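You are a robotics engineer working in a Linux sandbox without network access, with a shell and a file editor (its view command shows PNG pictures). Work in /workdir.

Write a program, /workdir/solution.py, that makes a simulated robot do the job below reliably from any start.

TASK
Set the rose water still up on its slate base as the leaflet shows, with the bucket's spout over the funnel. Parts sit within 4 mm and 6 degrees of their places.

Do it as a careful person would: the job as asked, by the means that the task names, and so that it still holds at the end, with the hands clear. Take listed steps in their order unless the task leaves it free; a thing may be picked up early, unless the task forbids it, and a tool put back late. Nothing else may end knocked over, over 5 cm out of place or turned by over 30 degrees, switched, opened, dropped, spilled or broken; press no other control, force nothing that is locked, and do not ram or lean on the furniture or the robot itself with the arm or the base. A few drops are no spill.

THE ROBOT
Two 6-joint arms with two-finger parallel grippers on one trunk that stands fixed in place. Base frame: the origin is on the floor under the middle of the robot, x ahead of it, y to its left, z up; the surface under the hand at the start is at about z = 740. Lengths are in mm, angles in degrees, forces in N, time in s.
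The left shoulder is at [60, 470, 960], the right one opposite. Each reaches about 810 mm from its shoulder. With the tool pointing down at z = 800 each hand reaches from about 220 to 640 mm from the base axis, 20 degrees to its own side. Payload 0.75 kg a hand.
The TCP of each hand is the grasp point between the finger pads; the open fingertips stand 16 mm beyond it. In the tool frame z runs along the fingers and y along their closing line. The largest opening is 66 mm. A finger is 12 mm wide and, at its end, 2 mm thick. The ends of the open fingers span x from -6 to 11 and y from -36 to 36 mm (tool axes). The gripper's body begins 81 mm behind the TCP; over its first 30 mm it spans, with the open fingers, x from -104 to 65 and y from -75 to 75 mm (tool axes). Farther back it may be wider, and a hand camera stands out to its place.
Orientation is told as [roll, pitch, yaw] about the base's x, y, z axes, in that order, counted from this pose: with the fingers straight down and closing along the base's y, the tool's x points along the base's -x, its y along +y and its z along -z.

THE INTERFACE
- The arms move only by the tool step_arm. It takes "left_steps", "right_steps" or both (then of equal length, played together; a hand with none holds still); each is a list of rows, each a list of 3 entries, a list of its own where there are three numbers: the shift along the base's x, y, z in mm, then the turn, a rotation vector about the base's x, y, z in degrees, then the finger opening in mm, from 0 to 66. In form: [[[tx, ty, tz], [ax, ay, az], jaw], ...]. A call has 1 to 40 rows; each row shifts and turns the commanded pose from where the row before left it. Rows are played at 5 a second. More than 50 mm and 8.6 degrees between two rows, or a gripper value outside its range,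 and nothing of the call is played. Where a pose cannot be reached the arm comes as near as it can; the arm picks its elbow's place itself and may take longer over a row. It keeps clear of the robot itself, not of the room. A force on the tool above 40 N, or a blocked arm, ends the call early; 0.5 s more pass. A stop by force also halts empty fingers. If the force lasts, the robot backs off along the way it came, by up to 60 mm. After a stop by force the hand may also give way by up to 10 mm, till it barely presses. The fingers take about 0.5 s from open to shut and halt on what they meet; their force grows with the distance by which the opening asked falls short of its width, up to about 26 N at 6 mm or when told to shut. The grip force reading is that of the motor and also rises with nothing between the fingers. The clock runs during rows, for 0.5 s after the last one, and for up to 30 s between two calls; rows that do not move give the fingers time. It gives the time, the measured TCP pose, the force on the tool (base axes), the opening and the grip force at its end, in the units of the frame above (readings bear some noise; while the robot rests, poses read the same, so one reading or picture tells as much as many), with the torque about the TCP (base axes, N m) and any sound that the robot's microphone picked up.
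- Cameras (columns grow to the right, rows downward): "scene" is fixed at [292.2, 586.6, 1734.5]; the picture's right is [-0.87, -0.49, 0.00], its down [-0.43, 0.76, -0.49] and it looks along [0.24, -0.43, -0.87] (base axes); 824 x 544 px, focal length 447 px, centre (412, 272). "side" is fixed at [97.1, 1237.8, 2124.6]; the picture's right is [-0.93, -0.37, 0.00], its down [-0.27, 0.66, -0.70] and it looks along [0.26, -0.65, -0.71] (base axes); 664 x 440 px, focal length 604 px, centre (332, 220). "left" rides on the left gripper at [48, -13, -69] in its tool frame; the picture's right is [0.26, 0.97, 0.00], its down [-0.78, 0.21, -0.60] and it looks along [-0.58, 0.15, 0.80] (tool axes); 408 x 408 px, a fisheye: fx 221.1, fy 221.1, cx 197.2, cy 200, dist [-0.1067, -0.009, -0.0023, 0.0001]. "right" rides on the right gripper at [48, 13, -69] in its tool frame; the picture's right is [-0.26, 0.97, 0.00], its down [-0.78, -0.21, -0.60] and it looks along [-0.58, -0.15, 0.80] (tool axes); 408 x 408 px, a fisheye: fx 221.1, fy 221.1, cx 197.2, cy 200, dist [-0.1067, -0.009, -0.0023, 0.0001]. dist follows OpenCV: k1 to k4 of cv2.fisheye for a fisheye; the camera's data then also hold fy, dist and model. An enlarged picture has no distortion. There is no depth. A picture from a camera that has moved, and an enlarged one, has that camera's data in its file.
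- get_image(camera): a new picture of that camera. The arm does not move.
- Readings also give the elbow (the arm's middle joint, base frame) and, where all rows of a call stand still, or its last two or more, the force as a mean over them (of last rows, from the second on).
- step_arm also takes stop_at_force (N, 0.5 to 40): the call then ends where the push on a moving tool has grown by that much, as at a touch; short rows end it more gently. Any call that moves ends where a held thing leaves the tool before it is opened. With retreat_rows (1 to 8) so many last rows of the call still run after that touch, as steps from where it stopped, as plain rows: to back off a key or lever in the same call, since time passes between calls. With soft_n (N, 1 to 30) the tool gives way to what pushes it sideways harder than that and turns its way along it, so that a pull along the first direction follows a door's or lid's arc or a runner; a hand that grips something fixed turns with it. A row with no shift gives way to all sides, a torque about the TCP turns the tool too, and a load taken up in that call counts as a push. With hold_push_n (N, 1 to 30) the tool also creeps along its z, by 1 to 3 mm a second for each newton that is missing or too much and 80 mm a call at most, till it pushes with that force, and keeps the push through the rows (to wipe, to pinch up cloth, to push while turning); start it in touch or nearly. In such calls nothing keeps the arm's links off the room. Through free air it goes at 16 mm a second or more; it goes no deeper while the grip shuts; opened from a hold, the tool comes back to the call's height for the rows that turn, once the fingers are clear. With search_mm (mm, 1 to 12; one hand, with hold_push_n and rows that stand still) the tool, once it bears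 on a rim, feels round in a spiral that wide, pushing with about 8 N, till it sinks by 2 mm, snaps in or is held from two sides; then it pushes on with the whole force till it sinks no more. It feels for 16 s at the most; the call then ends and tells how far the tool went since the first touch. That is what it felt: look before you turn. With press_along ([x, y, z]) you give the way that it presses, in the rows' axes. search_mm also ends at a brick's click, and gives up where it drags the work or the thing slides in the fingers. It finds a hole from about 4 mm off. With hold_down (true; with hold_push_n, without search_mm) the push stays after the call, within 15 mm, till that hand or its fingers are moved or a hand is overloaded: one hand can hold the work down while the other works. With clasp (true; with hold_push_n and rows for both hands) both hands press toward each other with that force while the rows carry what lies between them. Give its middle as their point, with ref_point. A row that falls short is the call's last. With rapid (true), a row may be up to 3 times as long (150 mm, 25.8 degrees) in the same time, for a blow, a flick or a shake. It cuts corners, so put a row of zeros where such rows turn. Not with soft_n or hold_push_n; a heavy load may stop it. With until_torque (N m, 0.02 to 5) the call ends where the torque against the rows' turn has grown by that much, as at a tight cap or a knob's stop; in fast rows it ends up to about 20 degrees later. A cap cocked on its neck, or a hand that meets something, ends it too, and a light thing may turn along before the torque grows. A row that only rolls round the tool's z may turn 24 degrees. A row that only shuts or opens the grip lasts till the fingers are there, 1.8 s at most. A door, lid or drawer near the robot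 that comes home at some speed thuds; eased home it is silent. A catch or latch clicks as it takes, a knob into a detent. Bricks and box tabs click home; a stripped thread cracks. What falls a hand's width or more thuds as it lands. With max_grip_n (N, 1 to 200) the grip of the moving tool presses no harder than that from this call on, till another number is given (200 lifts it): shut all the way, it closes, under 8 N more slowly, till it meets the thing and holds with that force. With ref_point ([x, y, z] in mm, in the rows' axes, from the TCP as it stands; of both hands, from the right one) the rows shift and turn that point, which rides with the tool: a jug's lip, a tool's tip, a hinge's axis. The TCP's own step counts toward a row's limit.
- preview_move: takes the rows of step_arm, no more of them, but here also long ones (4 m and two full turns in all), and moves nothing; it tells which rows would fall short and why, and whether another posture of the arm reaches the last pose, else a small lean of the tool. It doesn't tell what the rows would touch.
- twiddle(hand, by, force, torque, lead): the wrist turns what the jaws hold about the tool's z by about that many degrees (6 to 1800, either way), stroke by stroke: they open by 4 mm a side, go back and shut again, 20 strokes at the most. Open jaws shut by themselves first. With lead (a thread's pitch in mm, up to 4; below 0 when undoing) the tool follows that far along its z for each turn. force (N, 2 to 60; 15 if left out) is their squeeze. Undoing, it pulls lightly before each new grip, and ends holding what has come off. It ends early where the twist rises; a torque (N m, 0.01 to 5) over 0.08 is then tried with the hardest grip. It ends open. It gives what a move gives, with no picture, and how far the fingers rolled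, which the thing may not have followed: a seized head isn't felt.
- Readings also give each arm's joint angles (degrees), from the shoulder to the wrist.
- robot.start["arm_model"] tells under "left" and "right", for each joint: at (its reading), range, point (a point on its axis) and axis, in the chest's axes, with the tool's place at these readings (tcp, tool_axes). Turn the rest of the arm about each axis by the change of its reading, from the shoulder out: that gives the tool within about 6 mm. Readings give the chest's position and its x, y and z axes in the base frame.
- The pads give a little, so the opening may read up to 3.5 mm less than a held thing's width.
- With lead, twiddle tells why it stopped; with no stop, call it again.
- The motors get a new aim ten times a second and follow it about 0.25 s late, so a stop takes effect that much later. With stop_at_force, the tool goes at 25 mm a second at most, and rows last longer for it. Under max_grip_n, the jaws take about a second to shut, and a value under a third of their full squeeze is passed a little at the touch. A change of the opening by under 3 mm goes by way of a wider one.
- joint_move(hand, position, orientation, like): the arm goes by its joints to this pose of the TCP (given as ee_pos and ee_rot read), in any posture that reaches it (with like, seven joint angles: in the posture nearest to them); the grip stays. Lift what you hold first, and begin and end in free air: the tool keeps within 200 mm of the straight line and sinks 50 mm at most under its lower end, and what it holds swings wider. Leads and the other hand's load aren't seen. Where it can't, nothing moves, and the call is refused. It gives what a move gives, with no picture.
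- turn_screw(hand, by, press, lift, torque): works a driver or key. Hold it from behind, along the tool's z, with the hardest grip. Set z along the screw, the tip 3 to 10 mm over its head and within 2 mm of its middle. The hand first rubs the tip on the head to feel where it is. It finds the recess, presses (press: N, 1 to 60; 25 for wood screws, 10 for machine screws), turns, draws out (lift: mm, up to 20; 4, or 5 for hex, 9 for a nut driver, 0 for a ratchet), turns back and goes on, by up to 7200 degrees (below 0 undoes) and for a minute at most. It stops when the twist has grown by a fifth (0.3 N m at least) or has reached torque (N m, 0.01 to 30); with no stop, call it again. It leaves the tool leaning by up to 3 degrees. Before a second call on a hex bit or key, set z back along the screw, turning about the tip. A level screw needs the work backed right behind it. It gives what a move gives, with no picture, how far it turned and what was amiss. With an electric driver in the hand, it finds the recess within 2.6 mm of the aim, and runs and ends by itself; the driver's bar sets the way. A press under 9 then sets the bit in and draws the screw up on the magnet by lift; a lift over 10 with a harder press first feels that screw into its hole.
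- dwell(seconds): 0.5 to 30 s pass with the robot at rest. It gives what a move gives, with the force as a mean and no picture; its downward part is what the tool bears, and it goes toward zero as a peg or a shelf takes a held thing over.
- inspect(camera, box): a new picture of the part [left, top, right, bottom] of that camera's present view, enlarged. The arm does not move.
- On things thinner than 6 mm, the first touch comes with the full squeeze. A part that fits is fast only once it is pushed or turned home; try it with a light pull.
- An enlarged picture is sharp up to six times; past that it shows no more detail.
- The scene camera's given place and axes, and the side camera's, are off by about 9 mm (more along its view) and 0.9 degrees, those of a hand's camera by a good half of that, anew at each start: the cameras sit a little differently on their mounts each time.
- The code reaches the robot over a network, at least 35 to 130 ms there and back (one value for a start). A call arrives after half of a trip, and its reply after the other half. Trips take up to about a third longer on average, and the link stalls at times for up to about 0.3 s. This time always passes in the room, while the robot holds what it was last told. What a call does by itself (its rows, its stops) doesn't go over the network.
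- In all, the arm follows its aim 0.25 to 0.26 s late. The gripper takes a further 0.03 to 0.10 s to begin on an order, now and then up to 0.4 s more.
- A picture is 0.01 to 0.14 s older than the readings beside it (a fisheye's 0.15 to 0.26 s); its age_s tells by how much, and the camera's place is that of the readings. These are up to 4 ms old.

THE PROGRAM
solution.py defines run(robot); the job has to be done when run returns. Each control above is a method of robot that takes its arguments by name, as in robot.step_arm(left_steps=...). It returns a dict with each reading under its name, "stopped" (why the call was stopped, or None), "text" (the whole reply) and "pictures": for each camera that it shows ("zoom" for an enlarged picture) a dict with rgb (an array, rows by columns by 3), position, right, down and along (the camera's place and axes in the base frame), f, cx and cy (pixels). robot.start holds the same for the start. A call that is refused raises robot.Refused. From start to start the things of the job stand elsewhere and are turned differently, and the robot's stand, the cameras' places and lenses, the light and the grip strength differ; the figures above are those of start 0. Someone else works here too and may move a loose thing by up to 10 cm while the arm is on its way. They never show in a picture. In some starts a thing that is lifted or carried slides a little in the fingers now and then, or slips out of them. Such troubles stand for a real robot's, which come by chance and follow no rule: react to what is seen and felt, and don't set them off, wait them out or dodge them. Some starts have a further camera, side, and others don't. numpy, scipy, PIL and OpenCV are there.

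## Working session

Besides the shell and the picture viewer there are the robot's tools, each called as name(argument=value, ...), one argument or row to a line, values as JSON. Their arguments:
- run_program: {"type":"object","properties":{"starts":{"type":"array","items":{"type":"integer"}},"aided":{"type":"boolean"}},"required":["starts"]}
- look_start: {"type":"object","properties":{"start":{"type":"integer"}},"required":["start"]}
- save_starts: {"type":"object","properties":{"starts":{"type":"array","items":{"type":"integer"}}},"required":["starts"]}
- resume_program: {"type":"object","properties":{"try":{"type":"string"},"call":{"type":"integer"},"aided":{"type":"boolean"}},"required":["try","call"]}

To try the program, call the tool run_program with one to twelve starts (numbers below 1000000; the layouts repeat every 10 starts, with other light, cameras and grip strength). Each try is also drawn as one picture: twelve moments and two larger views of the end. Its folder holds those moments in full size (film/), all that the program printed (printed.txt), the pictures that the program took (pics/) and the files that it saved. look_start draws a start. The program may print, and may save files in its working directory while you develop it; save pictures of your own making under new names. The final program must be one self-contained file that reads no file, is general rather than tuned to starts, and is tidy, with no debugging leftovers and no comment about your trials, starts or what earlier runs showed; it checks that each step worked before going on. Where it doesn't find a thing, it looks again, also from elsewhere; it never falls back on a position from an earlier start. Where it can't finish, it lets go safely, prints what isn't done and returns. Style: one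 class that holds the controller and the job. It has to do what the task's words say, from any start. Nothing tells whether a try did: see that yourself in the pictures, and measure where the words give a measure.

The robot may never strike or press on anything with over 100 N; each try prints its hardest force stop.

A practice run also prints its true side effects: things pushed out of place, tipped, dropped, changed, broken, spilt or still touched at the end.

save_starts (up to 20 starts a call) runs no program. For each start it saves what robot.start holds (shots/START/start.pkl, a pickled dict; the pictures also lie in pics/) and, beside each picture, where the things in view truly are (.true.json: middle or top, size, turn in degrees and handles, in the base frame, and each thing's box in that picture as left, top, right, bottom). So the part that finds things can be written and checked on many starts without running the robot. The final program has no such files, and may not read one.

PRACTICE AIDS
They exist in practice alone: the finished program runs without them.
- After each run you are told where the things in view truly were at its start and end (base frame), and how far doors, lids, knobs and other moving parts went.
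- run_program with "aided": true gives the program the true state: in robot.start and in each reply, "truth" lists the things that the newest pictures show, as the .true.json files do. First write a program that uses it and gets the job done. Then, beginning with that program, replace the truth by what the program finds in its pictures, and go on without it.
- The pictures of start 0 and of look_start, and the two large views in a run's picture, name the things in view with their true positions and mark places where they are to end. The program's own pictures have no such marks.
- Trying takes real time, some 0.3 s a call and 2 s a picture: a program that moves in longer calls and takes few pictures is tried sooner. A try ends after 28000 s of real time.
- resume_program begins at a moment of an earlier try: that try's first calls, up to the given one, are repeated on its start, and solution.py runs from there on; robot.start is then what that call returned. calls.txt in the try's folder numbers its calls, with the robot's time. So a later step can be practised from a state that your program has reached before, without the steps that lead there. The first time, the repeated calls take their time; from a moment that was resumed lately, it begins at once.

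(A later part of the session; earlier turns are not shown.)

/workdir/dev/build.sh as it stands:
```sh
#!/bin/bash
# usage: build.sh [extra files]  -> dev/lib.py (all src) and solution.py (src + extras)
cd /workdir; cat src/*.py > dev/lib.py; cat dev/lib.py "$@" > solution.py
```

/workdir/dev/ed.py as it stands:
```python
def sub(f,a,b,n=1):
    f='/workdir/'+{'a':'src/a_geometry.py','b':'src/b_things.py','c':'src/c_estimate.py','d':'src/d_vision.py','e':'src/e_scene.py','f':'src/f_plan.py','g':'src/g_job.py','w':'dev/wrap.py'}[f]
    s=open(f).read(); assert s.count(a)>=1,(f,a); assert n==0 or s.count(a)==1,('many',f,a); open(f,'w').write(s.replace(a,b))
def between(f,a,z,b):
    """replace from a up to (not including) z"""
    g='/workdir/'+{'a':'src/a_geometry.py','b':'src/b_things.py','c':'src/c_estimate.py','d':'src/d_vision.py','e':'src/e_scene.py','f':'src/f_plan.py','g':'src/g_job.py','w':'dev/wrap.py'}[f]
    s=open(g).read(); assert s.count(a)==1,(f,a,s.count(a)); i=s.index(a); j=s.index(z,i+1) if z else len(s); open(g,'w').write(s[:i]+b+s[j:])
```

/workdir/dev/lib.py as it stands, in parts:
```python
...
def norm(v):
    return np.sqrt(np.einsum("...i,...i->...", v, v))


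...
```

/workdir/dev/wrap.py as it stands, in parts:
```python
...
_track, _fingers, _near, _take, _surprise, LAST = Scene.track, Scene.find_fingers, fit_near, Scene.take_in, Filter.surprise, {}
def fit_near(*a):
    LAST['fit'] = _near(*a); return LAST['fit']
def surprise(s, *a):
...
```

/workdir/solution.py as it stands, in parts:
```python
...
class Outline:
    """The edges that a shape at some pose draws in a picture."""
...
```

```bash
cd /workdir; cat src/d_vision.py
```

```text
# ---------------------------------------------------------------------- vision
# Poses in this section are in the camera's frame; twists are in its axes, about the shape's centre.

BINS = 8


class Picture:
    """An undistorted picture, the camera node that took it, and the patch of table to search in it."""

    def __init__(self, data, camera, patch=None):
        self.camera, self.patch = camera, patch
        self.f, self.middle = data["f"], np.array([data["cx"], data["cy"]])
        self.rgb = np.ascontiguousarray(data["rgb"])
        self.size = np.array(self.rgb.shape[1::-1])
        colours = self.rgb.astype("f4")
        grey = colours.mean(2, keepdims=True)
        self.tones = cv2.GaussianBlur(np.concatenate([grey, 1.7 * (colours - grey)], 2), (0, 0), .6)
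        self.made, self.explained = {}, set()

    def pixels(self, points):
        return self.f * points[..., :2] / np.maximum(points[..., 2:], 1) + self.middle

    def shows(self, points, margin=3):
        pixels = self.pixels(points)
        return np.all((pixels > margin) & (pixels < self.size - margin), -1) & (points[..., 2] > 20)

    @cached_property
    def edges(self):
        """For each of BINS directions, how clearly each pixel lies on an edge across it, from 0 to 127."""
        smooth = cv2.GaussianBlur(self.tones, (0, 0), .7)
        dx, dy = (cv2.Sobel(smooth, -1, *order, scale=1 / 8) for order in ((1, 0), (0, 1)))
        light = (smooth[..., 0] + 12) ** -2
        xx, xy, yy = (np.einsum("ijk,ijk->ij", a, b) * light for a, b in ((dx, dx), (dx, dy), (dy, dy)))
        power = xx + yy
        gain = 127 / .4 / (power + max(.015 ** 2, 9 * float(np.median(power[::4, ::4]))))
        return [(np.maximum((xx - yy) * cos + 2 * xy * sin - .6 * power, 0) * gain).astype("u1")
                for cos, sin in np.transpose(circle(BINS)).tolist()]

    def erase(self, mask):
        """Leaves the edges under the mask out of all later searches."""
        self.edges, self.made = [edge * ~mask for edge in self.edges], {}

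    def edge_maps(self, blur):
        """For each direction, stacked, how near an edge across it is, less what is usual around."""
        if blur not in self.made:
            maps = []
            for edge in self.edges:
                near = cv2.GaussianBlur(cv2.dilate(edge, np.ones((blur + 1, blur + 1))), (0, 0), .7 * blur)
                usual = cv2.blur(near, (8 * blur + 9,) * 2)
                maps.append(np.pad(cv2.addWeighted(near, 1, usual, -.7, 0, dtype=cv2.CV_8S), 1))
            self.made[blur] = np.vstack(maps)
        return self.made[blur]

    def agreement(self, x, y, normals, blur):
        """For each column of pixel places, how well edges with these normals, one to a row, are met there."""
        (height, width), maps = self.rgb.shape[:2], self.edge_maps(blur)
        bins = (np.round(np.arctan2(normals[:, 1], normals[:, 0]) / np.pi * BINS) % BINS).astype("i4")
        index = (np.clip(y, -1, height) + 1).astype("i4") * (width + 2) + (np.clip(x, -1, width) + 1).astype("i4")
        return maps.take(index + bins[:, None] * (height + 2) * (width + 2)).sum(0, "i4") / (127 * len(x))

    def busy(self, points, radius):
        """Whether there are edges enough around each point for a thing of this radius."""
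        reach = radius * self.f / np.median(points[:, 2])
        total = cv2.boxFilter((np.max(self.edges, 0) > 50).astype("f4"), -1, (int(2 * reach) + 1,) * 2, normalize=False)
        x, y = np.clip(self.pixels(points), 0, self.size - 1).astype(int).T
        return total[y, x] > 8 * reach

    def crossings(self, pixels, normals, reach):
        """Along each normal, the offsets at which an edge crosses it squarely, and how clear each is."""
        offsets = np.arange(-np.ceil(reach) - 1, np.ceil(reach) + 1.1, .5)
        line, along = pixels[:, None] + offsets[:, None] * normals[:, None] - .5, normals[:, None, ::-1] * [1, -1]
        strips = [cv2.remap(self.tones, (line + side * along).astype("f4"), None, cv2.INTER_LINEAR,
                            borderMode=cv2.BORDER_REPLICATE) for side in (-1.5, 0, 1.5)]
        mean = sum(strips) / 3
        slope, skewed = norm(mean[:, 2:] - mean[:, :-2]), norm(strips[2] - strips[0])[:, 2:-2] / 3
        before, here, after = slope[:, :-2], slope[:, 1:-1], slope[:, 2:]
        between = np.clip(.25 * (after - before) / (2 * here - after - before + 1e-6), -.3, .3)
        contrast = here / (mean[:, 2:-2, 0] + 12)
        clear = (here >= after) & (here > before)
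        clear = clear * contrast ** 2 / (contrast ** 2 + .035 ** 2) * np.exp(-.5 * (skewed / (.35 * here + .3)) ** 2)
        best = np.argsort(-clear, 1)[:, :6]
        return np.take_along_axis(offsets[2:-2] + between, best, 1), np.take_along_axis(clear, best, 1)

    def colour_miss(self, shape, pose, hidden):
        """How far the hues at the shape's place are from its own."""
        eye, misses = inverse(pose)[:3, 3], [0.0]
        for colour, points, normals in shape.patches:
            points = points[np.sum(unit(eye - points) * normals, 1) > .25]
            points = apply(pose, points[~shape.hides(points, eye, -.3)])
            points = points[self.shows(points) & ~hidden(points)]
            if len(points) >= 8:
                seen = self.rgb[tuple(self.pixels(points).astype(int).T[::-1])] + 6.0
                hue, own = np.median(seen / seen.sum(1, keepdims=True), 0) - 1 / 3, colour - 1 / 3
                misses.append(norm(hue - own * np.clip(hue @ own / (own @ own), .75, 1.45)))
        return max(misses)


class Outline:
    """The edges that a shape at some pose draws in a picture."""

    def __init__(self, picture, shape, pose, hidden, count):
        index, outer, share = shape.contour(inverse(pose)[:3, 3], count,
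                                            hidden and (lambda points: picture.shows(apply(pose, points))))
        points, pieces = apply(pose, shape.point[index]), shape.piece[index] @ pose[:3, :3].T
        keep = ~hidden(points) if hidden and len(points) else np.ones(len(points), bool)
        self.share, self.centre = share * keep.sum() / max(len(keep), 1), apply(pose, shape.centre)
        self.points, self.outer, self.pixels = points[keep], outer[keep], picture.pixels(points[keep])
        self.normals = unit(picture.pixels(self.points + .1 * pieces[keep]) - self.pixels)[:, ::-1] * [1, -1]
        self.scale = picture.f / self.points[:, 2]

    def motion(self, directions):
        """Pixels that each edge moves along its direction for each unit of a twist."""
        depth = -np.sum(directions * self.points[:, :2], 1) / self.points[:, 2]
        pull = np.c_[directions, depth] * self.scale[:, None]
        return np.c_[pull, cross(self.points - self.centre, pull)]


class Fit:
    """A shape's pose as one picture shows it, with how sure and how good that is."""

    def __init__(self, picture, shape, guess, covariance, hidden, pose):
        self.quality = self.share = 0.0
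        pivot, stiffness = apply(guess, shape.centre), np.linalg.inv(covariance)
        for widths in ((2.5, 2.5, 2, 2, 1.5, 1.5), (1.5, 1.5, 1.2, 1, 1, 1), (1, .8, .7, .7, .7, .7)):
            outline = Outline(picture, shape, pose, hidden, 170)
            if len(outline.points) < 12:
                return
            offsets, clear = picture.crossings(outline.pixels, outline.normals, 3 * widths[0] + 4)
            rows, twist = outline.motion(outline.normals), np.zeros(6)
            gone = lever(apply(pose, shape.centre) - pivot) @ twist_between(guess, pose, pivot)
            trust = np.where(outline.outer, 1, .6) / (.3 ** 2 + (.15 * outline.scale) ** 2)
            trust *= 40 * np.sqrt(outline.share) / len(trust)
            for width in widths:
                width = np.hypot(width, .15 * outline.scale)[:, None]
                misses = offsets - (rows @ twist)[:, None]
                chances = clear * np.exp(-.5 * (misses / width) ** 2)
                met = chances.sum(1)
                weighted = rows.T * trust * met / (met + .15)
                self.information = weighted @ rows
                self.pull = weighted @ (np.sum(chances * misses, 1) / (met + 1e-9))
                step = np.linalg.solve(self.information + stiffness, self.pull - stiffness @ (gone + twist))
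                twist, self.pull = twist + step, self.pull - self.information @ step
            pose = nudge(pose, twist, outline.centre)
        misses = (offsets - (rows @ twist)[:, None]) / (1.2 * width)
        found = [np.max(clear * np.exp(-.5 * (misses - aside) ** 2), 1).mean() for aside in (0, -5, -3.5, 3.5, 5)]
        self.quality = (found[0] - np.mean(found[1:])) / (1 - np.mean(found[1:])) / shape.clarity
        self.pose, self.share, self.outline = pose, outline.share, outline


def fit_near(picture, shape, guess, covariance, hidden, tries=2):
    """The best fit of the shape among the poses that the covariance allows around the guess."""
    outline = Outline(picture, shape, guess, hidden, 60)
    poses, chance = [guess], np.random.default_rng(0)
    if len(outline.points) >= 12:
        root = np.linalg.cholesky(covariance)
        across, down = ((outline.motion(0 * outline.normals + axis) @ root).astype("f4") for axis in np.eye(2))
        sway = np.sqrt(np.mean(np.sum(across ** 2 + down ** 2, 1)) / 2)
        if sway > 1.5:
            blur = 2 if sway < 25 else 4
            x, y = outline.pixels.T[..., None].astype("f4")
            sideways = (outline.motion(outline.normals) @ root).astype("f4")
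            values, axes = np.linalg.eigh(sideways.T @ sideways / len(x))
            draws = 1.2 * chance.standard_normal((int(np.clip(12 * sway ** 2, 400, 6000)), 6), "f4")
            for stride in (4, 3, 2, 1.5, 1, 0):
                scores = picture.agreement(x + across @ draws.T, y + down @ draws.T, outline.normals, blur)
                draws, best = draws[np.argsort(.004 * np.sum(draws ** 2, 1) - scores)[:500]], []
                while len(draws) and len(best) < 12:
                    best.append(draws[0])
                    draws = draws[((draws - draws[0]) @ axes) ** 2 @ values > blur ** 2]
                jitter = axes * np.minimum(.3 * stride * blur / np.sqrt(np.abs(values) + 1e-9), .2 * stride)
                draws = np.vstack([best, np.repeat(best, 50, 0)
                                   + chance.standard_normal((50 * len(best), 6), "f4") @ jitter.T]).astype("f4")
            poses = [nudge(guess, root @ draw, outline.centre) for draw in best[:tries]] + poses * int(sway < 4)
    return max((Fit(picture, shape, guess, covariance, hidden, pose) for pose in poses), key=lambda fit: fit.quality)


def detail_seen(picture, kind, pose, hidden):
    """How much of a thing's detail, such as a spout, is seen at a pose, less how much of it is missed."""
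    back = inverse(pose)
    outline = Outline(picture, kind.detail, pose,
                      lambda points: kind.core.hides(apply(back, points), back[:3, 3], -.3), 30)
    if len(outline.points) < 4:
        return 0
    scale = outline.scale.mean()
    width, size = np.hypot(1, .8 * scale), norm(np.ptp(outline.pixels, axis=0)) / scale / (2 * kind.detail.radius)
    offsets, clear = picture.crossings(outline.pixels, outline.normals, 2.5 * width)
    met = np.max(clear * np.exp(-.5 * (offsets / width) ** 2), 1)
    return size * outline.share * np.mean((met - .35) * ~hidden(outline.points))


def best_spin(picture, kind, pose):
    """The turn about its own axis at which a thing's edges beyond its core are best met, and how well."""
    spins, scores = turns_about_z(np.arange(0, 360 / kind.fold, 180 if kind.core_fold else 6)), []
    for spin in spins:
        outline = Outline(picture, kind.shape, pose @ spin, None, 100)
        off = kind.core.distance(apply(inverse(pose @ spin), outline.points)) > 1
        x, y = outline.pixels[off].T[..., None]
        scores.append(off.mean() * picture.agreement(x, y, outline.normals[off], 2)[0] if off.any() else 0)
    return max(scores), spins[np.argmax(scores)]


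def scan(picture, shape, rests, places):
    """Slides the shape over the places (x, y, z) in each rest pose; gives each place's best score and pose."""
    eye, view = picture.camera.pose[:3, 3], inverse(picture.camera.pose)
    scores, best = np.full(len(places), -1.0), np.zeros(len(places), int)
    sights = unit(places - eye)[:, :2]
    cells = np.floor((sights - sights.min(0)) / .3) @ [1, 100]
    blur, count = (2, 30) if shape.radius < 100 else (4, 50)
    for cell in np.unique(cells):
        group = np.flatnonzero(cells == cell)
        middle = places[group].mean(0)
        steps = (places[group] - middle) @ view[:3, :3].T
        steps = np.c_[steps[:, :2] * picture.f + steps[:, 2:] * picture.middle, steps[:, 2]].T.astype("f4", "C")
        for number, rest in enumerate(rests):
            facing = unit(eye - places[group]) @ rest[:3, :3] @ shape.front >= .25 * norm(shape.front)
            if not facing.any():
                continue
            outline = Outline(picture, shape, view @ shift(middle) @ rest, None, count)
            points = (np.c_[outline.pixels, np.ones(len(outline.pixels))] * outline.points[:, 2:]).T.astype("f4")
            for first in range(0, len(group), 2000):
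                x, y, z = steps[:, None, first:first + 2000] + points[..., None]
                score, some = picture.agreement(x / z, y / z, outline.normals, blur), group[first:first + 2000]
                better = (score > scores[some]) & facing[first:first + 2000]
                scores[some[better]], best[some[better]] = score[better], number
    return scores, best
```

```bash
cd /workdir/dev; python - <<'E'
from ed import *
sub('d','self.pose, self.share, self.outline = pose, outline.share, outline','self.pose, self.share = pose, outline.share')
sub('w',"""    LAST['fit'] = _near(*a); return LAST['fit']""","""    f = LAST['fit'] = _near(*a)
    if hasattr(f, 'pose'): f.outline = Outline(a[0], a[1], f.pose, a[4], 170)
    return f""")
E
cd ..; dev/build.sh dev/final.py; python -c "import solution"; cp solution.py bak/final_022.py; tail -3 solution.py
```

```text
def run(robot):
    StillBuilder(robot).run()
```

run_program(
  starts=[110,111,112,113,114,115,116,117,118,119],
)

```text
start 110: the program ran to its end; ended at 742 s after 517 calls; force stops 0; side effects: none; picture: runs/022_start110/film.png
truly, at the start (base frame, mm): slate still base middle [510.0, -20.0, 757.0], turned -90.0 degrees; spirit burner middle [366.0, 314.0, 761.0], turned 114.0 degrees; brass wick holder middle [391.0, 88.0, 753.0], turned 150.0 degrees; black pot stand middle [506.0, 487.0, 768.0], turned 179.0 degrees; copper pot middle [527.0, 209.0, 788.0], turned -71.0 degrees; sieve plate middle [625.0, 261.0, 760.0], turned -4.0 degrees; copper column middle [446.0, 367.0, 785.0], turned -76.0 degrees; rose petal basket middle [604.0, 353.0, 778.0], turned 134.0 degrees; onion dome middle [635.0, 62.0, 771.0], turned -4.0 degrees; rose water bottle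 middle [579.0, -359.0, 795.0], turned 155.0 degrees; drip funnel middle [618.0, -244.0, 770.0], turned -120.0 degrees; wooden pillar middle [616.0, -510.0, 808.0], turned -138.0 degrees; cooling bucket middle [498.0, -234.0, 790.0], turned 25.0 degrees; cooling coil middle [678.0, -70.0, 786.0], turned 141.0 degrees; arched steam pipe middle [472.0, -403.0, 773.0], turned 102.0 degrees; boiler parts board middle [471.0, 294.0, 748.0], turned -90.0 degrees
truly, at the end (base frame, mm): slate still base middle [510.0, -20.0, 757.0], turned -90.0 degrees; spirit burner middle [510.0, 71.0, 770.0], turned 128.0 degrees; brass wick holder middle [510.0, 72.0, 784.0], turned 166.0 degrees; black pot stand middle [510.0, 71.0, 786.0], turned 135.0 degrees; copper pot middle [510.0, 71.0, 841.0], turned -84.0 degrees; sieve plate middle [510.0, 70.0, 877.0], turned -26.0 degrees; copper column middle [511.0, 70.0, 904.0], turned -100.0 degrees; rose petal basket middle [511.0, 70.0, 923.0], turned 109.0 degrees; onion dome middle [511.0, 70.0, 959.0], turned -86.0 degrees; rose water bottle middle [510.0, -120.0, 804.0], turned -179.0 degrees; drip funnel middle [510.0, -119.0, 851.0], turned -102.0 degrees; wooden pillar middle [511.0, -48.0, 826.0], turned 108.0 degrees; cooling bucket middle [511.0, -71.0, 924.0], turned -90.0 degrees; cooling coil middle [512.0, -48.0, 944.0], turned 146.0 degrees; arched steam pipe middle [511.0, 11.0, 1002.0], turned -90.0 degrees
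the right arm stopped in row 11 (right hand): the held thing left the tool; the commanded pose is now the measured one
The still is set up.

start 111: the program ran to its end; ended at 827 s after 545 calls; force stops 0; side effects: none; picture: runs/022_start111/film.png
truly, at the start (base frame, mm): slate still base middle [653.0, -107.0, 757.0], turned -6.0 degrees; spirit burner middle [505.0, 17.0, 752.0], turned 65.0 degrees; brass wick holder middle [355.0, 283.0, 762.0], turned 48.0 degrees; black pot stand middle [362.0, 435.0, 768.0], turned 126.0 degrees; copper pot middle [388.0, 2.0, 779.0], turned -19.0 degrees; sieve plate middle [453.0, 230.0, 762.0], turned -90.0 degrees; copper column middle [498.0, 460.0, 766.0], turned -1.0 degrees; rose petal basket middle [622.0, 62.0, 769.0], turned -111.0 degrees; onion dome middle [690.0, 349.0, 764.0], turned 112.0 degrees; rose water bottle middle [410.0, -359.0, 795.0], turned 128.0 degrees; drip funnel middle [703.0, -313.0, 761.0], turned 69.0 degrees; wooden pillar middle [772.0, -396.0, 808.0], turned -139.0 degrees; cooling bucket middle [522.0, -327.0, 790.0], turned -21.0 degrees; cooling coil middle [317.0, -374.0, 786.0], turned 104.0 degrees; arched steam pipe middle [417.0, -492.0, 768.0], turned 129.0 degrees; boiler parts board middle [490.0, 245.0, 748.0], turned -90.0 degrees
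truly, at the end (base frame, mm): slate still base middle [653.0, -107.0, 757.0], turned -6.0 degrees; spirit burner middle [562.0, -98.0, 770.0], turned 34.0 degrees; brass wick holder middle [562.0, -98.0, 784.0], turned 97.0 degrees; black pot stand middle [562.0, -98.0, 786.0], turned -171.0 degrees; copper pot middle [563.0, -98.0, 841.0], turned -43.0 degrees; sieve plate middle [563.0, -98.0, 877.0], turned -27.0 degrees; copper column middle [563.0, -98.0, 904.0], turned -171.0 degrees; rose petal basket middle [564.0, -98.0, 923.0], turned -139.0 degrees; onion dome middle [563.0, -98.0, 959.0], turned 31.0 degrees; rose water bottle middle [753.0, -118.0, 804.0], turned 24.0 degrees; drip funnel middle [753.0, -118.0, 851.0], turned 114.0 degrees; wooden pillar middle [682.0, -110.0, 826.0], turned -110.0 degrees; cooling bucket middle [704.0, -113.0, 924.0], turned -6.0 degrees; cooling coil middle [681.0, -111.0, 943.0], turned 31.0 degrees; arched steam pipe middle [622.0, -105.0, 1002.0], turned -6.0 degrees
The still is set up.

start 112: the program ran to its end; ended at 901 s after 559 calls; force stops 0; side effects: none; picture: runs/022_start112/film.png
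truly, at the start (base frame, mm): slate still base middle [537.0, -17.0, 757.0], turned 85.0 degrees; spirit burner middle [355.0, -149.0, 752.0], turned 59.0 degrees; brass wick holder middle [607.0, 277.0, 753.0], turned -34.0 degrees; black pot stand middle [284.0, 412.0, 773.0], turned 30.0 degrees; copper pot middle [425.0, 230.0, 788.0], turned -90.0 degrees; sieve plate middle [306.0, 120.0, 753.0], turned -49.0 degrees; copper column middle [581.0, 460.0, 776.0], turned 148.0 degrees; rose petal basket middle [379.0, 437.0, 774.0], turned -164.0 degrees; onion dome middle [639.0, 209.0, 769.0], turned -76.0 degrees; rose water bottle middle [433.0, -340.0, 795.0], turned 12.0 degrees; drip funnel middle [304.0, -291.0, 770.0], turned -115.0 degrees; wooden pillar middle [579.0, -393.0, 817.0], turned 150.0 degrees; cooling bucket middle [313.0, -529.0, 764.0], turned -172.0 degrees; cooling coil middle [567.0, -511.0, 786.0], turned 112.0 degrees; arched steam pipe middle [367.0, -2.0, 764.0], turned -144.0 degrees; boiler parts board middle [440.0, 295.0, 748.0], turned -90.0 degrees
truly, at the end (base frame, mm): slate still base middle [537.0, -17.0, 757.0], turned 85.0 degrees; spirit burner middle [528.0, -108.0, 770.0], turned 47.0 degrees; brass wick holder middle [527.0, -108.0, 784.0], turned -112.0 degrees; black pot stand middle [528.0, -108.0, 786.0], turned 144.0 degrees; copper pot middle [529.0, -108.0, 841.0], turned 161.0 degrees; sieve plate middle [529.0, -108.0, 877.0], turned -83.0 degrees; copper column middle [529.0, -109.0, 904.0], turned 159.0 degrees; rose petal basket middle [530.0, -108.0, 923.0], turned 29.0 degrees; onion dome middle [529.0, -109.0, 959.0], turned -59.0 degrees; rose water bottle middle [546.0, 83.0, 804.0],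 turned -83.0 degrees; drip funnel middle [546.0, 83.0, 851.0], turned 130.0 degrees; wooden pillar middle [540.0, 12.0, 826.0], turned 62.0 degrees; cooling bucket middle [542.0, 34.0, 924.0], turned 85.0 degrees; cooling coil middle [541.0, 11.0, 943.0], turned -95.0 degrees; arched steam pipe middle [535.0, -49.0, 1002.0], turned -96.0 degrees
the left arm stopped in row 9 (left hand): the held thing left the tool; the commanded pose is now the measured one
the pot is not where it was
The still is set up.

start 113: the program ran to its end; ended at 730 s after 484 calls; force stops 0; side effects: none; picture: runs/022_start113/film.png
truly, at the start (base frame, mm): slate still base middle [513.0, -120.0, 757.0], turned -89.0 degrees; spirit burner middle [399.0, -165.0, 752.0], turned 167.0 degrees; brass wick holder middle [432.0, 212.0, 762.0], turned -114.0 degrees; black pot stand middle [400.0, 340.0, 775.0], turned -112.0 degrees; copper pot middle [451.0, 108.0, 788.0], turned -94.0 degrees; sieve plate middle [382.0, -42.0, 753.0], turned -56.0 degrees; copper column middle [547.0, 419.0, 766.0], turned 177.0 degrees; rose petal basket middle [584.0, 156.0, 778.0], turned 80.0 degrees; onion dome middle [492.0, 208.0, 780.0], turned -5.0 degrees; rose water bottle middle [743.0, -533.0, 786.0], turned 180.0 degrees; drip funnel middle [354.0, -346.0, 770.0], turned -73.0 degrees; wooden pillar middle [593.0, -629.0, 764.0], turned -7.0 degrees; cooling bucket middle [419.0, -542.0, 792.0], turned 141.0 degrees; cooling coil middle [374.0, -243.0, 786.0], turned 157.0 degrees; arched steam pipe middle [733.0, -263.0, 764.0], turned -130.0 degrees; boiler parts board middle [501.0, 203.0, 748.0], turned -91.0 degrees
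truly, at the end (base frame, mm): slate still base middle [513.0, -120.0, 757.0], turned -89.0 degrees; spirit burner middle [513.0, -29.0, 770.0], turned 158.0 degrees; brass wick holder middle [513.0, -29.0, 784.0], turned 167.0 degrees; black pot stand middle [512.0, -29.0, 786.0], turned 82.0 degrees; copper pot middle [513.0, -29.0, 841.0], turned -102.0 degrees; sieve plate middle [513.0, -29.0, 877.0], turned -50.0 degrees; copper column middle [513.0, -29.0, 904.0], turned -1.0 degrees; rose petal basket middle [514.0, -30.0, 923.0], turned 18.0 degrees; onion dome middle [514.0, -29.0, 959.0], turned -118.0 degrees; rose water bottle middle [515.0, -220.0, 804.0], turned -149.0 degrees; drip funnel middle [516.0, -220.0, 851.0], turned -55.0 degrees; wooden pillar middle [514.0, -148.0, 826.0], turned -18.0 degrees; cooling bucket middle [515.0, -172.0, 924.0], turned -89.0 degrees; cooling coil middle [515.0, -148.0, 943.0], turned -63.0 degrees; arched steam pipe middle [515.0, -89.0, 1002.0], turned -89.0 degrees
The still is set up.

start 114: the program ran to its end; ended at 853 s after 558 calls; force stops 0; side effects: none; picture: runs/022_start114/film.png
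truly, at the start (base frame, mm): slate still base middle [510.0, -70.0, 757.0], turned -90.0 degrees; spirit burner middle [663.0, -89.0, 752.0], turned -23.0 degrees; brass wick holder middle [428.0, 112.0, 753.0], turned -100.0 degrees; black pot stand middle [331.0, 305.0, 774.0], turned -36.0 degrees; copper pot middle [504.0, 261.0, 788.0], turned 27.0 degrees; sieve plate middle [383.0, 60.0, 753.0], turned -9.0 degrees; copper column middle [493.0, 365.0, 785.0], turned 81.0 degrees; rose petal basket middle [376.0, 459.0, 769.0], turned -95.0 degrees; onion dome middle [617.0, 267.0, 780.0], turned -41.0 degrees; rose water bottle middle [453.0, -265.0, 795.0], turned -62.0 degrees; drip funnel middle [471.0, -381.0, 770.0], turned -116.0 degrees; wooden pillar middle [624.0, -596.0, 764.0], turned -1.0 degrees; cooling bucket middle [712.0, -288.0, 764.0], turned 70.0 degrees; cooling coil middle [349.0, -34.0, 786.0], turned 91.0 degrees; arched steam pipe middle [406.0, -108.0, 764.0], turned -98.0 degrees; cooler parts board middle [490.0, -385.0, 752.0], turned -90.0 degrees
truly, at the end (base frame, mm): slate still base middle [510.0, -70.0, 757.0], turned -90.0 degrees; spirit burner middle [510.0, 22.0, 770.0], turned 23.0 degrees; brass wick holder middle [510.0, 22.0, 784.0], turned 130.0 degrees; black pot stand middle [510.0, 22.0, 786.0], turned 97.0 degrees; copper pot middle [511.0, 22.0, 841.0], turned -16.0 degrees; sieve plate middle [512.0, 23.0, 877.0], turned -8.0 degrees; copper column middle [511.0, 22.0, 904.0], turned 77.0 degrees; rose petal basket middle [512.0, 22.0, 923.0], turned 5.0 degrees; onion dome middle [511.0, 23.0, 959.0], turned -69.0 degrees; rose water bottle middle [510.0, -169.0, 804.0], turned -59.0 degrees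; drip funnel middle [510.0, -170.0, 851.0], turned -88.0 degrees; wooden pillar middle [510.0, -98.0, 826.0], turned 42.0 degrees; cooling bucket middle [510.0, -120.0, 924.0], turned -90.0 degrees; cooling coil middle [511.0, -97.0, 943.0], turned -169.0 degrees; arched steam pipe middle [511.0, -37.0, 1002.0], turned -90.0 degrees
the right arm stopped in row 15 (right hand): the held thing left the tool; the commanded pose is now the measured one
The still is set up.

start 115: the program ran to its end; ended at 907 s after 536 calls; force stops 0; side effects: none; picture: runs/022_start115/film.png
truly, at the start (base frame, mm): slate still base middle [450.0, -104.0, 757.0], turned 3.0 degrees; spirit burner middle [343.0, 241.0, 761.0], turned 29.0 degrees; brass wick holder middle [351.0, 362.0, 748.0], turned -68.0 degrees; black pot stand middle [560.0, 151.0, 777.0], turned -65.0 degrees; copper pot middle [425.0, 130.0, 788.0], turned -90.0 degrees; sieve plate middle [477.0, 277.0, 762.0], turned 0.0 degrees; copper column middle [416.0, 427.0, 776.0], turned 115.0 degrees; rose petal basket middle [369.0, 20.0, 769.0], turned -63.0 degrees; onion dome middle [517.0, 34.0, 771.0], turned -6.0 degrees; rose water bottle middle [523.0, -502.0, 795.0], turned 60.0 degrees; drip funnel middle [624.0, -633.0, 761.0], turned 39.0 degrees; wooden pillar middle [370.0, -642.0, 808.0], turned 123.0 degrees; cooling bucket middle [338.0, -424.0, 790.0], turned 54.0 degrees; cooling coil middle [472.0, -245.0, 786.0], turned 121.0 degrees; arched steam pipe middle [329.0, -243.0, 764.0], turned -39.0 degrees; boiler parts board middle [440.0, 195.0, 748.0], turned -90.0 degrees
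truly, at the end (base frame, mm): slate still base middle [450.0, -104.0, 757.0], turned 4.0 degrees; spirit burner middle [358.0, -110.0, 770.0], turned 137.0 degrees; brass wick holder middle [358.0, -111.0, 784.0], turned 74.0 degrees; black pot stand middle [358.0, -110.0, 786.0], turned -94.0 degrees; copper pot middle [359.0, -110.0, 841.0], turned -118.0 degrees; sieve plate middle [359.0, -110.0, 877.0], turned 91.0 degrees; copper column middle [359.0, -110.0, 904.0], turned -159.0 degrees; rose petal basket middle [360.0, -110.0, 923.0], turned -69.0 degrees; onion dome middle [359.0, -110.0, 959.0], turned -9.0 degrees; rose water bottle middle [550.0, -98.0, 804.0], turned 101.0 degrees; drip funnel middle [550.0, -97.0, 851.0], turned 89.0 degrees; wooden pillar middle [478.0, -103.0, 826.0], turned -168.0 degrees; cooling bucket middle [500.0, -101.0, 924.0], turned 4.0 degrees; cooling coil middle [478.0, -103.0, 943.0], turned 119.0 degrees; arched steam pipe middle [418.0, -106.0, 1002.0], turned 4.0 degrees; boiler parts board middle [440.0, 195.0, 748.0], turned -90.0 degrees
The still is set up.

start 116: the program ran to its end; ended at 928 s after 589 calls; force stops 0; side effects: none; picture: runs/022_start116/film.png
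truly, at the start (base frame, mm): slate still base middle [583.0, -78.0, 757.0], turned 173.0 degrees; spirit burner middle [555.0, 208.0, 761.0], turned 158.0 degrees; brass wick holder middle [310.0, 66.0, 753.0], turned 124.0 degrees; black pot stand middle [479.0, 487.0, 768.0], turned 60.0 degrees; copper pot middle [524.0, 353.0, 788.0], turned -73.0 degrees; sieve plate middle [307.0, 482.0, 753.0], turned 29.0 degrees; copper column middle [503.0, 52.0, 776.0], turned -11.0 degrees; rose petal basket middle [329.0, 335.0, 778.0], turned 13.0 degrees; onion dome middle [580.0, 61.0, 771.0], turned -3.0 degrees; rose water bottle middle [333.0, -113.0, 786.0], turned -47.0 degrees; drip funnel middle [306.0, -458.0, 753.0], turned 108.0 degrees; wooden pillar middle [637.0, -265.0, 808.0], turned -57.0 degrees; cooling bucket middle [443.0, -217.0, 790.0], turned -2.0 degrees; cooling coil middle [665.0, -375.0, 786.0], turned 80.0 degrees; arched steam pipe middle [318.0, -317.0, 768.0], turned -37.0 degrees; boiler parts board middle [440.0, 295.0, 748.0], turned -90.0 degrees
truly, at the end (base frame, mm): slate still base middle [583.0, -78.0, 757.0], turned 173.0 degrees; spirit burner middle [675.0, -89.0, 770.0], turned 137.0 degrees; brass wick holder middle [675.0, -89.0, 784.0], turned 33.0 degrees; black pot stand middle [675.0, -90.0, 786.0], turned -1.0 degrees; copper pot middle [674.0, -90.0, 841.0], turned -140.0 degrees; sieve plate middle [674.0, -89.0, 877.0], turned -15.0 degrees; copper column middle [675.0, -90.0, 904.0], turned -12.0 degrees; rose petal basket middle [676.0, -90.0, 923.0], turned -79.0 degrees; onion dome middle [675.0, -90.0, 959.0], turned -23.0 degrees; rose water bottle middle [484.0, -66.0, 804.0], turned -39.0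 degrees; drip funnel middle [484.0, -66.0, 851.0], turned -7.0 degrees; wooden pillar middle [556.0, -74.0, 826.0], turned -36.0 degrees; cooling bucket middle [533.0, -71.0, 924.0], turned 173.0 degrees; cooling coil middle [557.0, -74.0, 943.0], turned 172.0 degrees; arched steam pipe middle [616.0, -82.0, 1002.0], turned 172.0 degrees; boiler parts board middle [440.0, 295.0, 748.0], turned -90.0 degrees
the burner is not where it was
The still is set up.

start 117: the program ran to its end; ended at 640 s after 443 calls; force stops 0; side effects: none; picture: runs/022_start117/film.png
truly, at the start (base frame, mm): slate still base middle [488.0, -5.0, 757.0], turned -13.0 degrees; spirit burner middle [467.0, 375.0, 761.0], turned -5.0 degrees; brass wick holder middle [495.0, 448.0, 753.0], turned -69.0 degrees; black pot stand middle [594.0, 282.0, 777.0], turned 71.0 degrees; copper pot middle [443.0, 167.0, 788.0], turned -177.0 degrees; sieve plate middle [536.0, 151.0, 762.0], turned -137.0 degrees; copper column middle [615.0, 170.0, 785.0], turned 100.0 degrees; rose petal basket middle [518.0, 300.0, 778.0], turned -87.0 degrees; onion dome middle [621.0, 479.0, 771.0], turned -113.0 degrees; rose water bottle middle [316.0, -286.0, 786.0], turned -86.0 degrees; drip funnel middle [368.0, -160.0, 761.0], turned -83.0 degrees; wooden pillar middle [692.0, -175.0, 808.0], turned -167.0 degrees; cooling bucket middle [605.0, -435.0, 790.0], turned -169.0 degrees; cooling coil middle [490.0, -165.0, 786.0], turned 118.0 degrees; arched steam pipe middle [420.0, -275.0, 768.0], turned 98.0 degrees; cooler parts board middle [494.0, -352.0, 752.0], turned -91.0 degrees
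truly, at the end (base frame, mm): slate still base middle [488.0, -5.0, 757.0], turned -13.0 degrees; spirit burner middle [399.0, 16.0, 770.0], turned -47.0 degrees; brass wick holder middle [398.0, 15.0, 784.0], turned -121.0 degrees; black pot stand middle [399.0, 15.0, 786.0], turned 39.0 degrees; copper pot middle [399.0, 15.0, 841.0], turned 165.0 degrees; sieve plate middle [399.0, 15.0, 877.0], turned -157.0 degrees; copper column middle [399.0, 15.0, 904.0], turned 71.0 degrees; rose petal basket middle [400.0, 14.0, 923.0], turned -122.0 degrees; onion dome middle [399.0, 15.0, 959.0], turned -176.0 degrees; rose water bottle middle [586.0, -28.0, 804.0], turned 99.0 degrees; drip funnel middle [586.0, -27.0, 851.0], turned 7.0 degrees; wooden pillar middle [516.0, -12.0, 826.0], turned -131.0 degrees; cooling bucket middle [538.0, -17.0, 924.0], turned -13.0 degrees; cooling coil middle [515.0, -11.0, 943.0], turned 34.0 degrees; arched steam pipe middle [457.0, 2.0, 1002.0], turned -13.0 degrees
The still is set up.

start 118: the program ran to its end; ended at 992 s after 646 calls; force stops 0; side effects: none; picture: runs/022_start118/film.png
truly, at the start (base frame, mm): slate still base middle [641.0, 129.0, 757.0], turned -1.0 degrees; spirit burner middle [358.0, 401.0, 761.0], turned -105.0 degrees; brass wick holder middle [671.0, 393.0, 753.0], turned 1.0 degrees; black pot stand middle [328.0, 523.0, 774.0], turned -117.0 degrees; copper pot middle [318.0, 292.0, 782.0], turned 0.0 degrees; sieve plate middle [392.0, 189.0, 753.0], turned 133.0 degrees; copper column middle [476.0, 418.0, 785.0], turned -18.0 degrees; rose petal basket middle [490.0, 266.0, 769.0], turned -169.0 degrees; onion dome middle [464.0, 576.0, 780.0],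 turned -156.0 degrees; rose water bottle middle [479.0, -393.0, 786.0], turned -13.0 degrees; drip funnel middle [501.0, -271.0, 770.0], turned -156.0 degrees; wooden pillar middle [702.0, -389.0, 808.0], turned 33.0 degrees; cooling bucket middle [616.0, -104.0, 790.0], turned 51.0 degrees; cooling coil middle [634.0, 10.0, 786.0], turned -145.0 degrees; arched steam pipe middle [411.0, -133.0, 773.0], turned -23.0 degrees; cooler parts board middle [473.0, -174.0, 752.0], turned -90.0 degrees
truly, at the end (base frame, mm): slate still base middle [641.0, 129.0, 757.0], turned -1.0 degrees; spirit burner middle [549.0, 131.0, 770.0], turned -80.0 degrees; brass wick holder middle [549.0, 131.0, 784.0], turned -24.0 degrees; black pot stand middle [549.0, 130.0, 786.0], turned -70.0 degrees; copper pot middle [549.0, 130.0, 841.0], turned -164.0 degrees; sieve plate middle [550.0, 129.0, 877.0], turned 136.0 degrees; copper column middle [549.0, 129.0, 904.0], turned -41.0 degrees; rose petal basket middle [550.0, 130.0, 923.0], turned -148.0 degrees; onion dome middle [549.0, 129.0, 959.0], turned -73.0 degrees; rose water bottle middle [742.0, 128.0, 804.0], turned -6.0 degrees; drip funnel middle [742.0, 127.0, 851.0], turned -26.0 degrees; wooden pillar middle [669.0, 129.0, 826.0], turned -21.0 degrees; cooling bucket middle [692.0, 129.0, 924.0], turned -2.0 degrees; cooling coil middle [669.0, 129.0, 943.0], turned 137.0 degrees; arched steam pipe middle [609.0, 129.0, 1002.0], turned 0.0 degrees
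a place is beyond the left arm's reach
The still is set up.

start 119: the program ran to its end; ended at 653 s after 452 calls; force stops 0; side effects: none; picture: runs/022_start119/film.png
truly, at the start (base frame, mm): slate still base middle [460.0, -20.0, 757.0], turned -90.0 degrees; spirit burner middle [299.0, 0.0, 752.0], turned -125.0 degrees; brass wick holder middle [289.0, 480.0, 753.0], turned 126.0 degrees; black pot stand middle [355.0, 416.0, 777.0], turned -115.0 degrees; copper pot middle [626.0, -25.0, 779.0], turned -74.0 degrees; sieve plate middle [519.0, 433.0, 759.0], turned 156.0 degrees; copper column middle [590.0, 113.0, 776.0], turned -43.0 degrees; rose petal basket middle [534.0, 271.0, 778.0], turned -40.0 degrees; onion dome middle [341.0, 98.0, 771.0], turned 73.0 degrees; rose water bottle middle [638.0, -128.0, 786.0], turned 100.0 degrees; drip funnel middle [291.0, -484.0, 761.0], turned 19.0 degrees; wooden pillar middle [427.0, -514.0, 808.0], turned -14.0 degrees; cooling bucket middle [546.0, -295.0, 790.0], turned 73.0 degrees; cooling coil middle [331.0, -125.0, 786.0], turned -10.0 degrees; arched steam pipe middle [330.0, -335.0, 768.0], turned 19.0 degrees; boiler parts board middle [440.0, 295.0, 748.0], turned -90.0 degrees
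truly, at the end (base frame, mm): slate still base middle [460.0, -20.0, 757.0], turned -90.0 degrees; spirit burner middle [460.0, 72.0, 770.0], turned -102.0 degrees; brass wick holder middle [460.0, 72.0, 784.0], turned 73.0 degrees; black pot stand middle [460.0, 72.0, 786.0], turned -157.0 degrees; copper pot middle [460.0, 72.0, 841.0], turned -54.0 degrees; sieve plate middle [461.0, 72.0, 877.0], turned 97.0 degrees; copper column middle [460.0, 72.0, 904.0], turned -40.0 degrees; rose petal basket middle [461.0, 71.0, 923.0], turned -61.0 degrees; onion dome middle [460.0, 71.0, 959.0], turned 83.0 degrees; rose water bottle middle [461.0, -120.0, 804.0], turned 111.0 degrees; drip funnel middle [460.0, -120.0, 851.0], turned 57.0 degrees; wooden pillar middle [460.0, -48.0, 826.0], turned 35.0 degrees; cooling bucket middle [460.0, -71.0, 924.0], turned -90.0 degrees; cooling coil middle [460.0, -47.0, 943.0], turned 1.0 degrees; arched steam pipe middle [460.0, 12.0, 1002.0], turned -90.0 degrees; boiler parts board middle [440.0, 295.0, 748.0], turned -90.0 degrees
The still is set up.
```

```bash
cd /workdir; ls runs/022_start110; cat runs/022_start110/printed.txt; grep -n -i "left the tool\|thud\|stopped" runs/022_start11*/calls.txt | cut -c1-220; head -5 runs/022_start110/calls.txt | cut -c1-200
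cat > dev/check.py <<'E'
import sys,numpy as np
N='burner wick stand pot sieve column basket dome bottle funnel pillar bucket coil pipe'.split()
X=[-92]*8+[100,100,28,51,28,-32]; Z=[770,784,786,841,877,904,923,959,804,851,826,924,943,1002]
for line in sys.stdin:
    if not line.strip(): continue
    v=list(map(float,line.split())); s,(x,y,a),P,(b,p)=int(v[0]),v[1:4],np.reshape(v[4:46],(14,3)),v[46:]
    E=P-np.c_[x+np.cos(np.radians(a))*np.array(X),y+np.sin(np.radians(a))*np.array(X),Z]; e=np.linalg.norm(E,axis=1)
    print(s,'worst %.1f mm (%s)'%(e.max(),N[e.argmax()]),'bucket %d deg'%((b-a+180)%360-180),'pipe %d deg'%((p-a+90)%180-90))
E
python dev/check.py <<'E'
110 510 -20 -90 510 71 770 510 72 784 510 71 786 510 71 841 510 70 877 511 70 904 511 70 923 511 70 959 510 -120 804 510 -119 851 511 -48 826 511 -71 924 512 -48 944 511 11 1002 -90 -90
111 653 -107 -6 562 -98 770 562 -98 784 562 -98 786 563 -98 841 563 -98 877 563 -98 904 564 -98 923 563 -98 959 753 -118 804 753 -118 851 682 -110 826 704 -113 924 681 -111 943 622 -105 1002 -6 -6
112 537 -17 85 528 -108 770 527 -108 784 528 -108 786 529 -108 841 529 -108 877 529 -109 904 530 -108 923 529 -109 959 546 83 804 546 83 851 540 12 826 542 34 924 541 11 943 535 -49 1002 85 -96
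113 513 -120 -89 513 -29 770 513 -29 784 512 -29 786 513 -29 841 513 -29 877 513 -29 904 514 -30 923 514 -29 959 515 -220 804 516 -220 851 514 -148 826 515 -172 924 515 -148 943 515 -89 1002 -89 -89
114 510 -70 -90 510 22 770 510 22 784 510 22 786 511 22 841 512 23 877 511 22 904 512 22 923 511 23 959 510 -169 804 510 -170 851 510 -98 826 510 -120 924 511 -97 943 511 -37 1002 -90 -90
115 450 -104 4 358 -110 770 358 -111 784 358 -110 786 359 -110 841 359 -110 877 359 -110 904 360 -110 923 359 -110 959 550 -98 804 550 -97 851 478 -103 826 500 -101 924 478 -103 943 418 -106 1002 4 4
116 583 -78 173 675 -89 770 675 -89 784 675 -90 786 674 -90 841 674 -89 877 675 -90 904 676 -90 923 675 -90 959 484 -66 804 484 -66 851 556 -74 826 533 -71 924 557 -74 943 616 -82 1002 173 172
117 488 -5 -13 399 16 770 398 15 784 399 15 786 399 15 841 399 15 877 399 15 904 400 14 923 399 15 959 586 -28 804 586 -27 851 516 -12 826 538 -17 924 515 -11 943 457 2 1002 -13 -13
118 641 129 -1 549 131 770 549 131 784 549 130 786 549 130 841 550 129 877 549 129 904 550 130 923 549 129 959 742 128 804 742 127 851 669 129 826 692 129 924 669 129 943 609 129 1002 -2 0
119 460 -20 -90 460 72 770 460 72 784 460 72 786 460 72 841 461 72 877 460 72 904 461 71 923 460 71 959 461 -120 804 460 -120 851 460 -48 826 460 -71 924 460 -47 943 460 12 1002 -90 -90
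E
```

```text
calls.txt
film
film.png
pics
printed.txt
solution.py
the right arm stopped in row 11 (right hand): the held thing left the tool; the commanded pose is now the measured one
The still is set up.
1 1.2 s joint_move
2 5.6 s step_arm
3 6.5 s joint_move
4 11.3 s step_arm
5 11.4 s inspect
110 worst 2.2 mm (column) bucket 0 deg pipe 0 deg
111 worst 2.6 mm (basket) bucket 0 deg pipe 0 deg
112 worst 2.1 mm (wick) bucket 0 deg pipe -1 deg
113 worst 3.3 mm (basket) bucket 0 deg pipe 0 deg
114 worst 2.2 mm (sieve) bucket 0 deg pipe 0 deg
115 worst 1.8 mm (basket) bucket 0 deg pipe 0 deg
116 worst 1.9 mm (coil) bucket 0 deg pipe -1 deg
117 worst 2.4 mm (basket) bucket 0 deg pipe 0 deg
118 worst 1.9 mm (sieve) bucket -1 deg pipe 1 deg
119 worst 1.4 mm (basket) bucket 0 deg pipe 0 deg
```

```bash
cd /workdir; ls runs/022_start110/film; python - <<'E'
import cv2,numpy as np,glob
ims=[]
for s in range(110,120):
    im=cv2.imread(f'/workdir/runs/022_start{s}/film.png'); fs=sorted(glob.glob(f'/workdir/runs/022_start{s}/film/*'))
    im=cv2.resize(cv2.imread(fs[11]),(618,408)); cv2.putText(im,str(s),(5,25),0,.9,(0,0,255),2); ims.append(im)
ims+= [ims[0]*0]*2
cv2.imwrite('/workdir/view/a.png',np.vstack([np.hstack(ims[i:i+3]) for i in (0,3,6,9)]))
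E
```

```text
00_0s.png
01_27s.png
02_76s.png
03_102s.png
04_133s.png
05_167s.png
06_236s.png
07_294s.png
08_367s.png
09_458s.png
10_641s.png
11_742s.png
```

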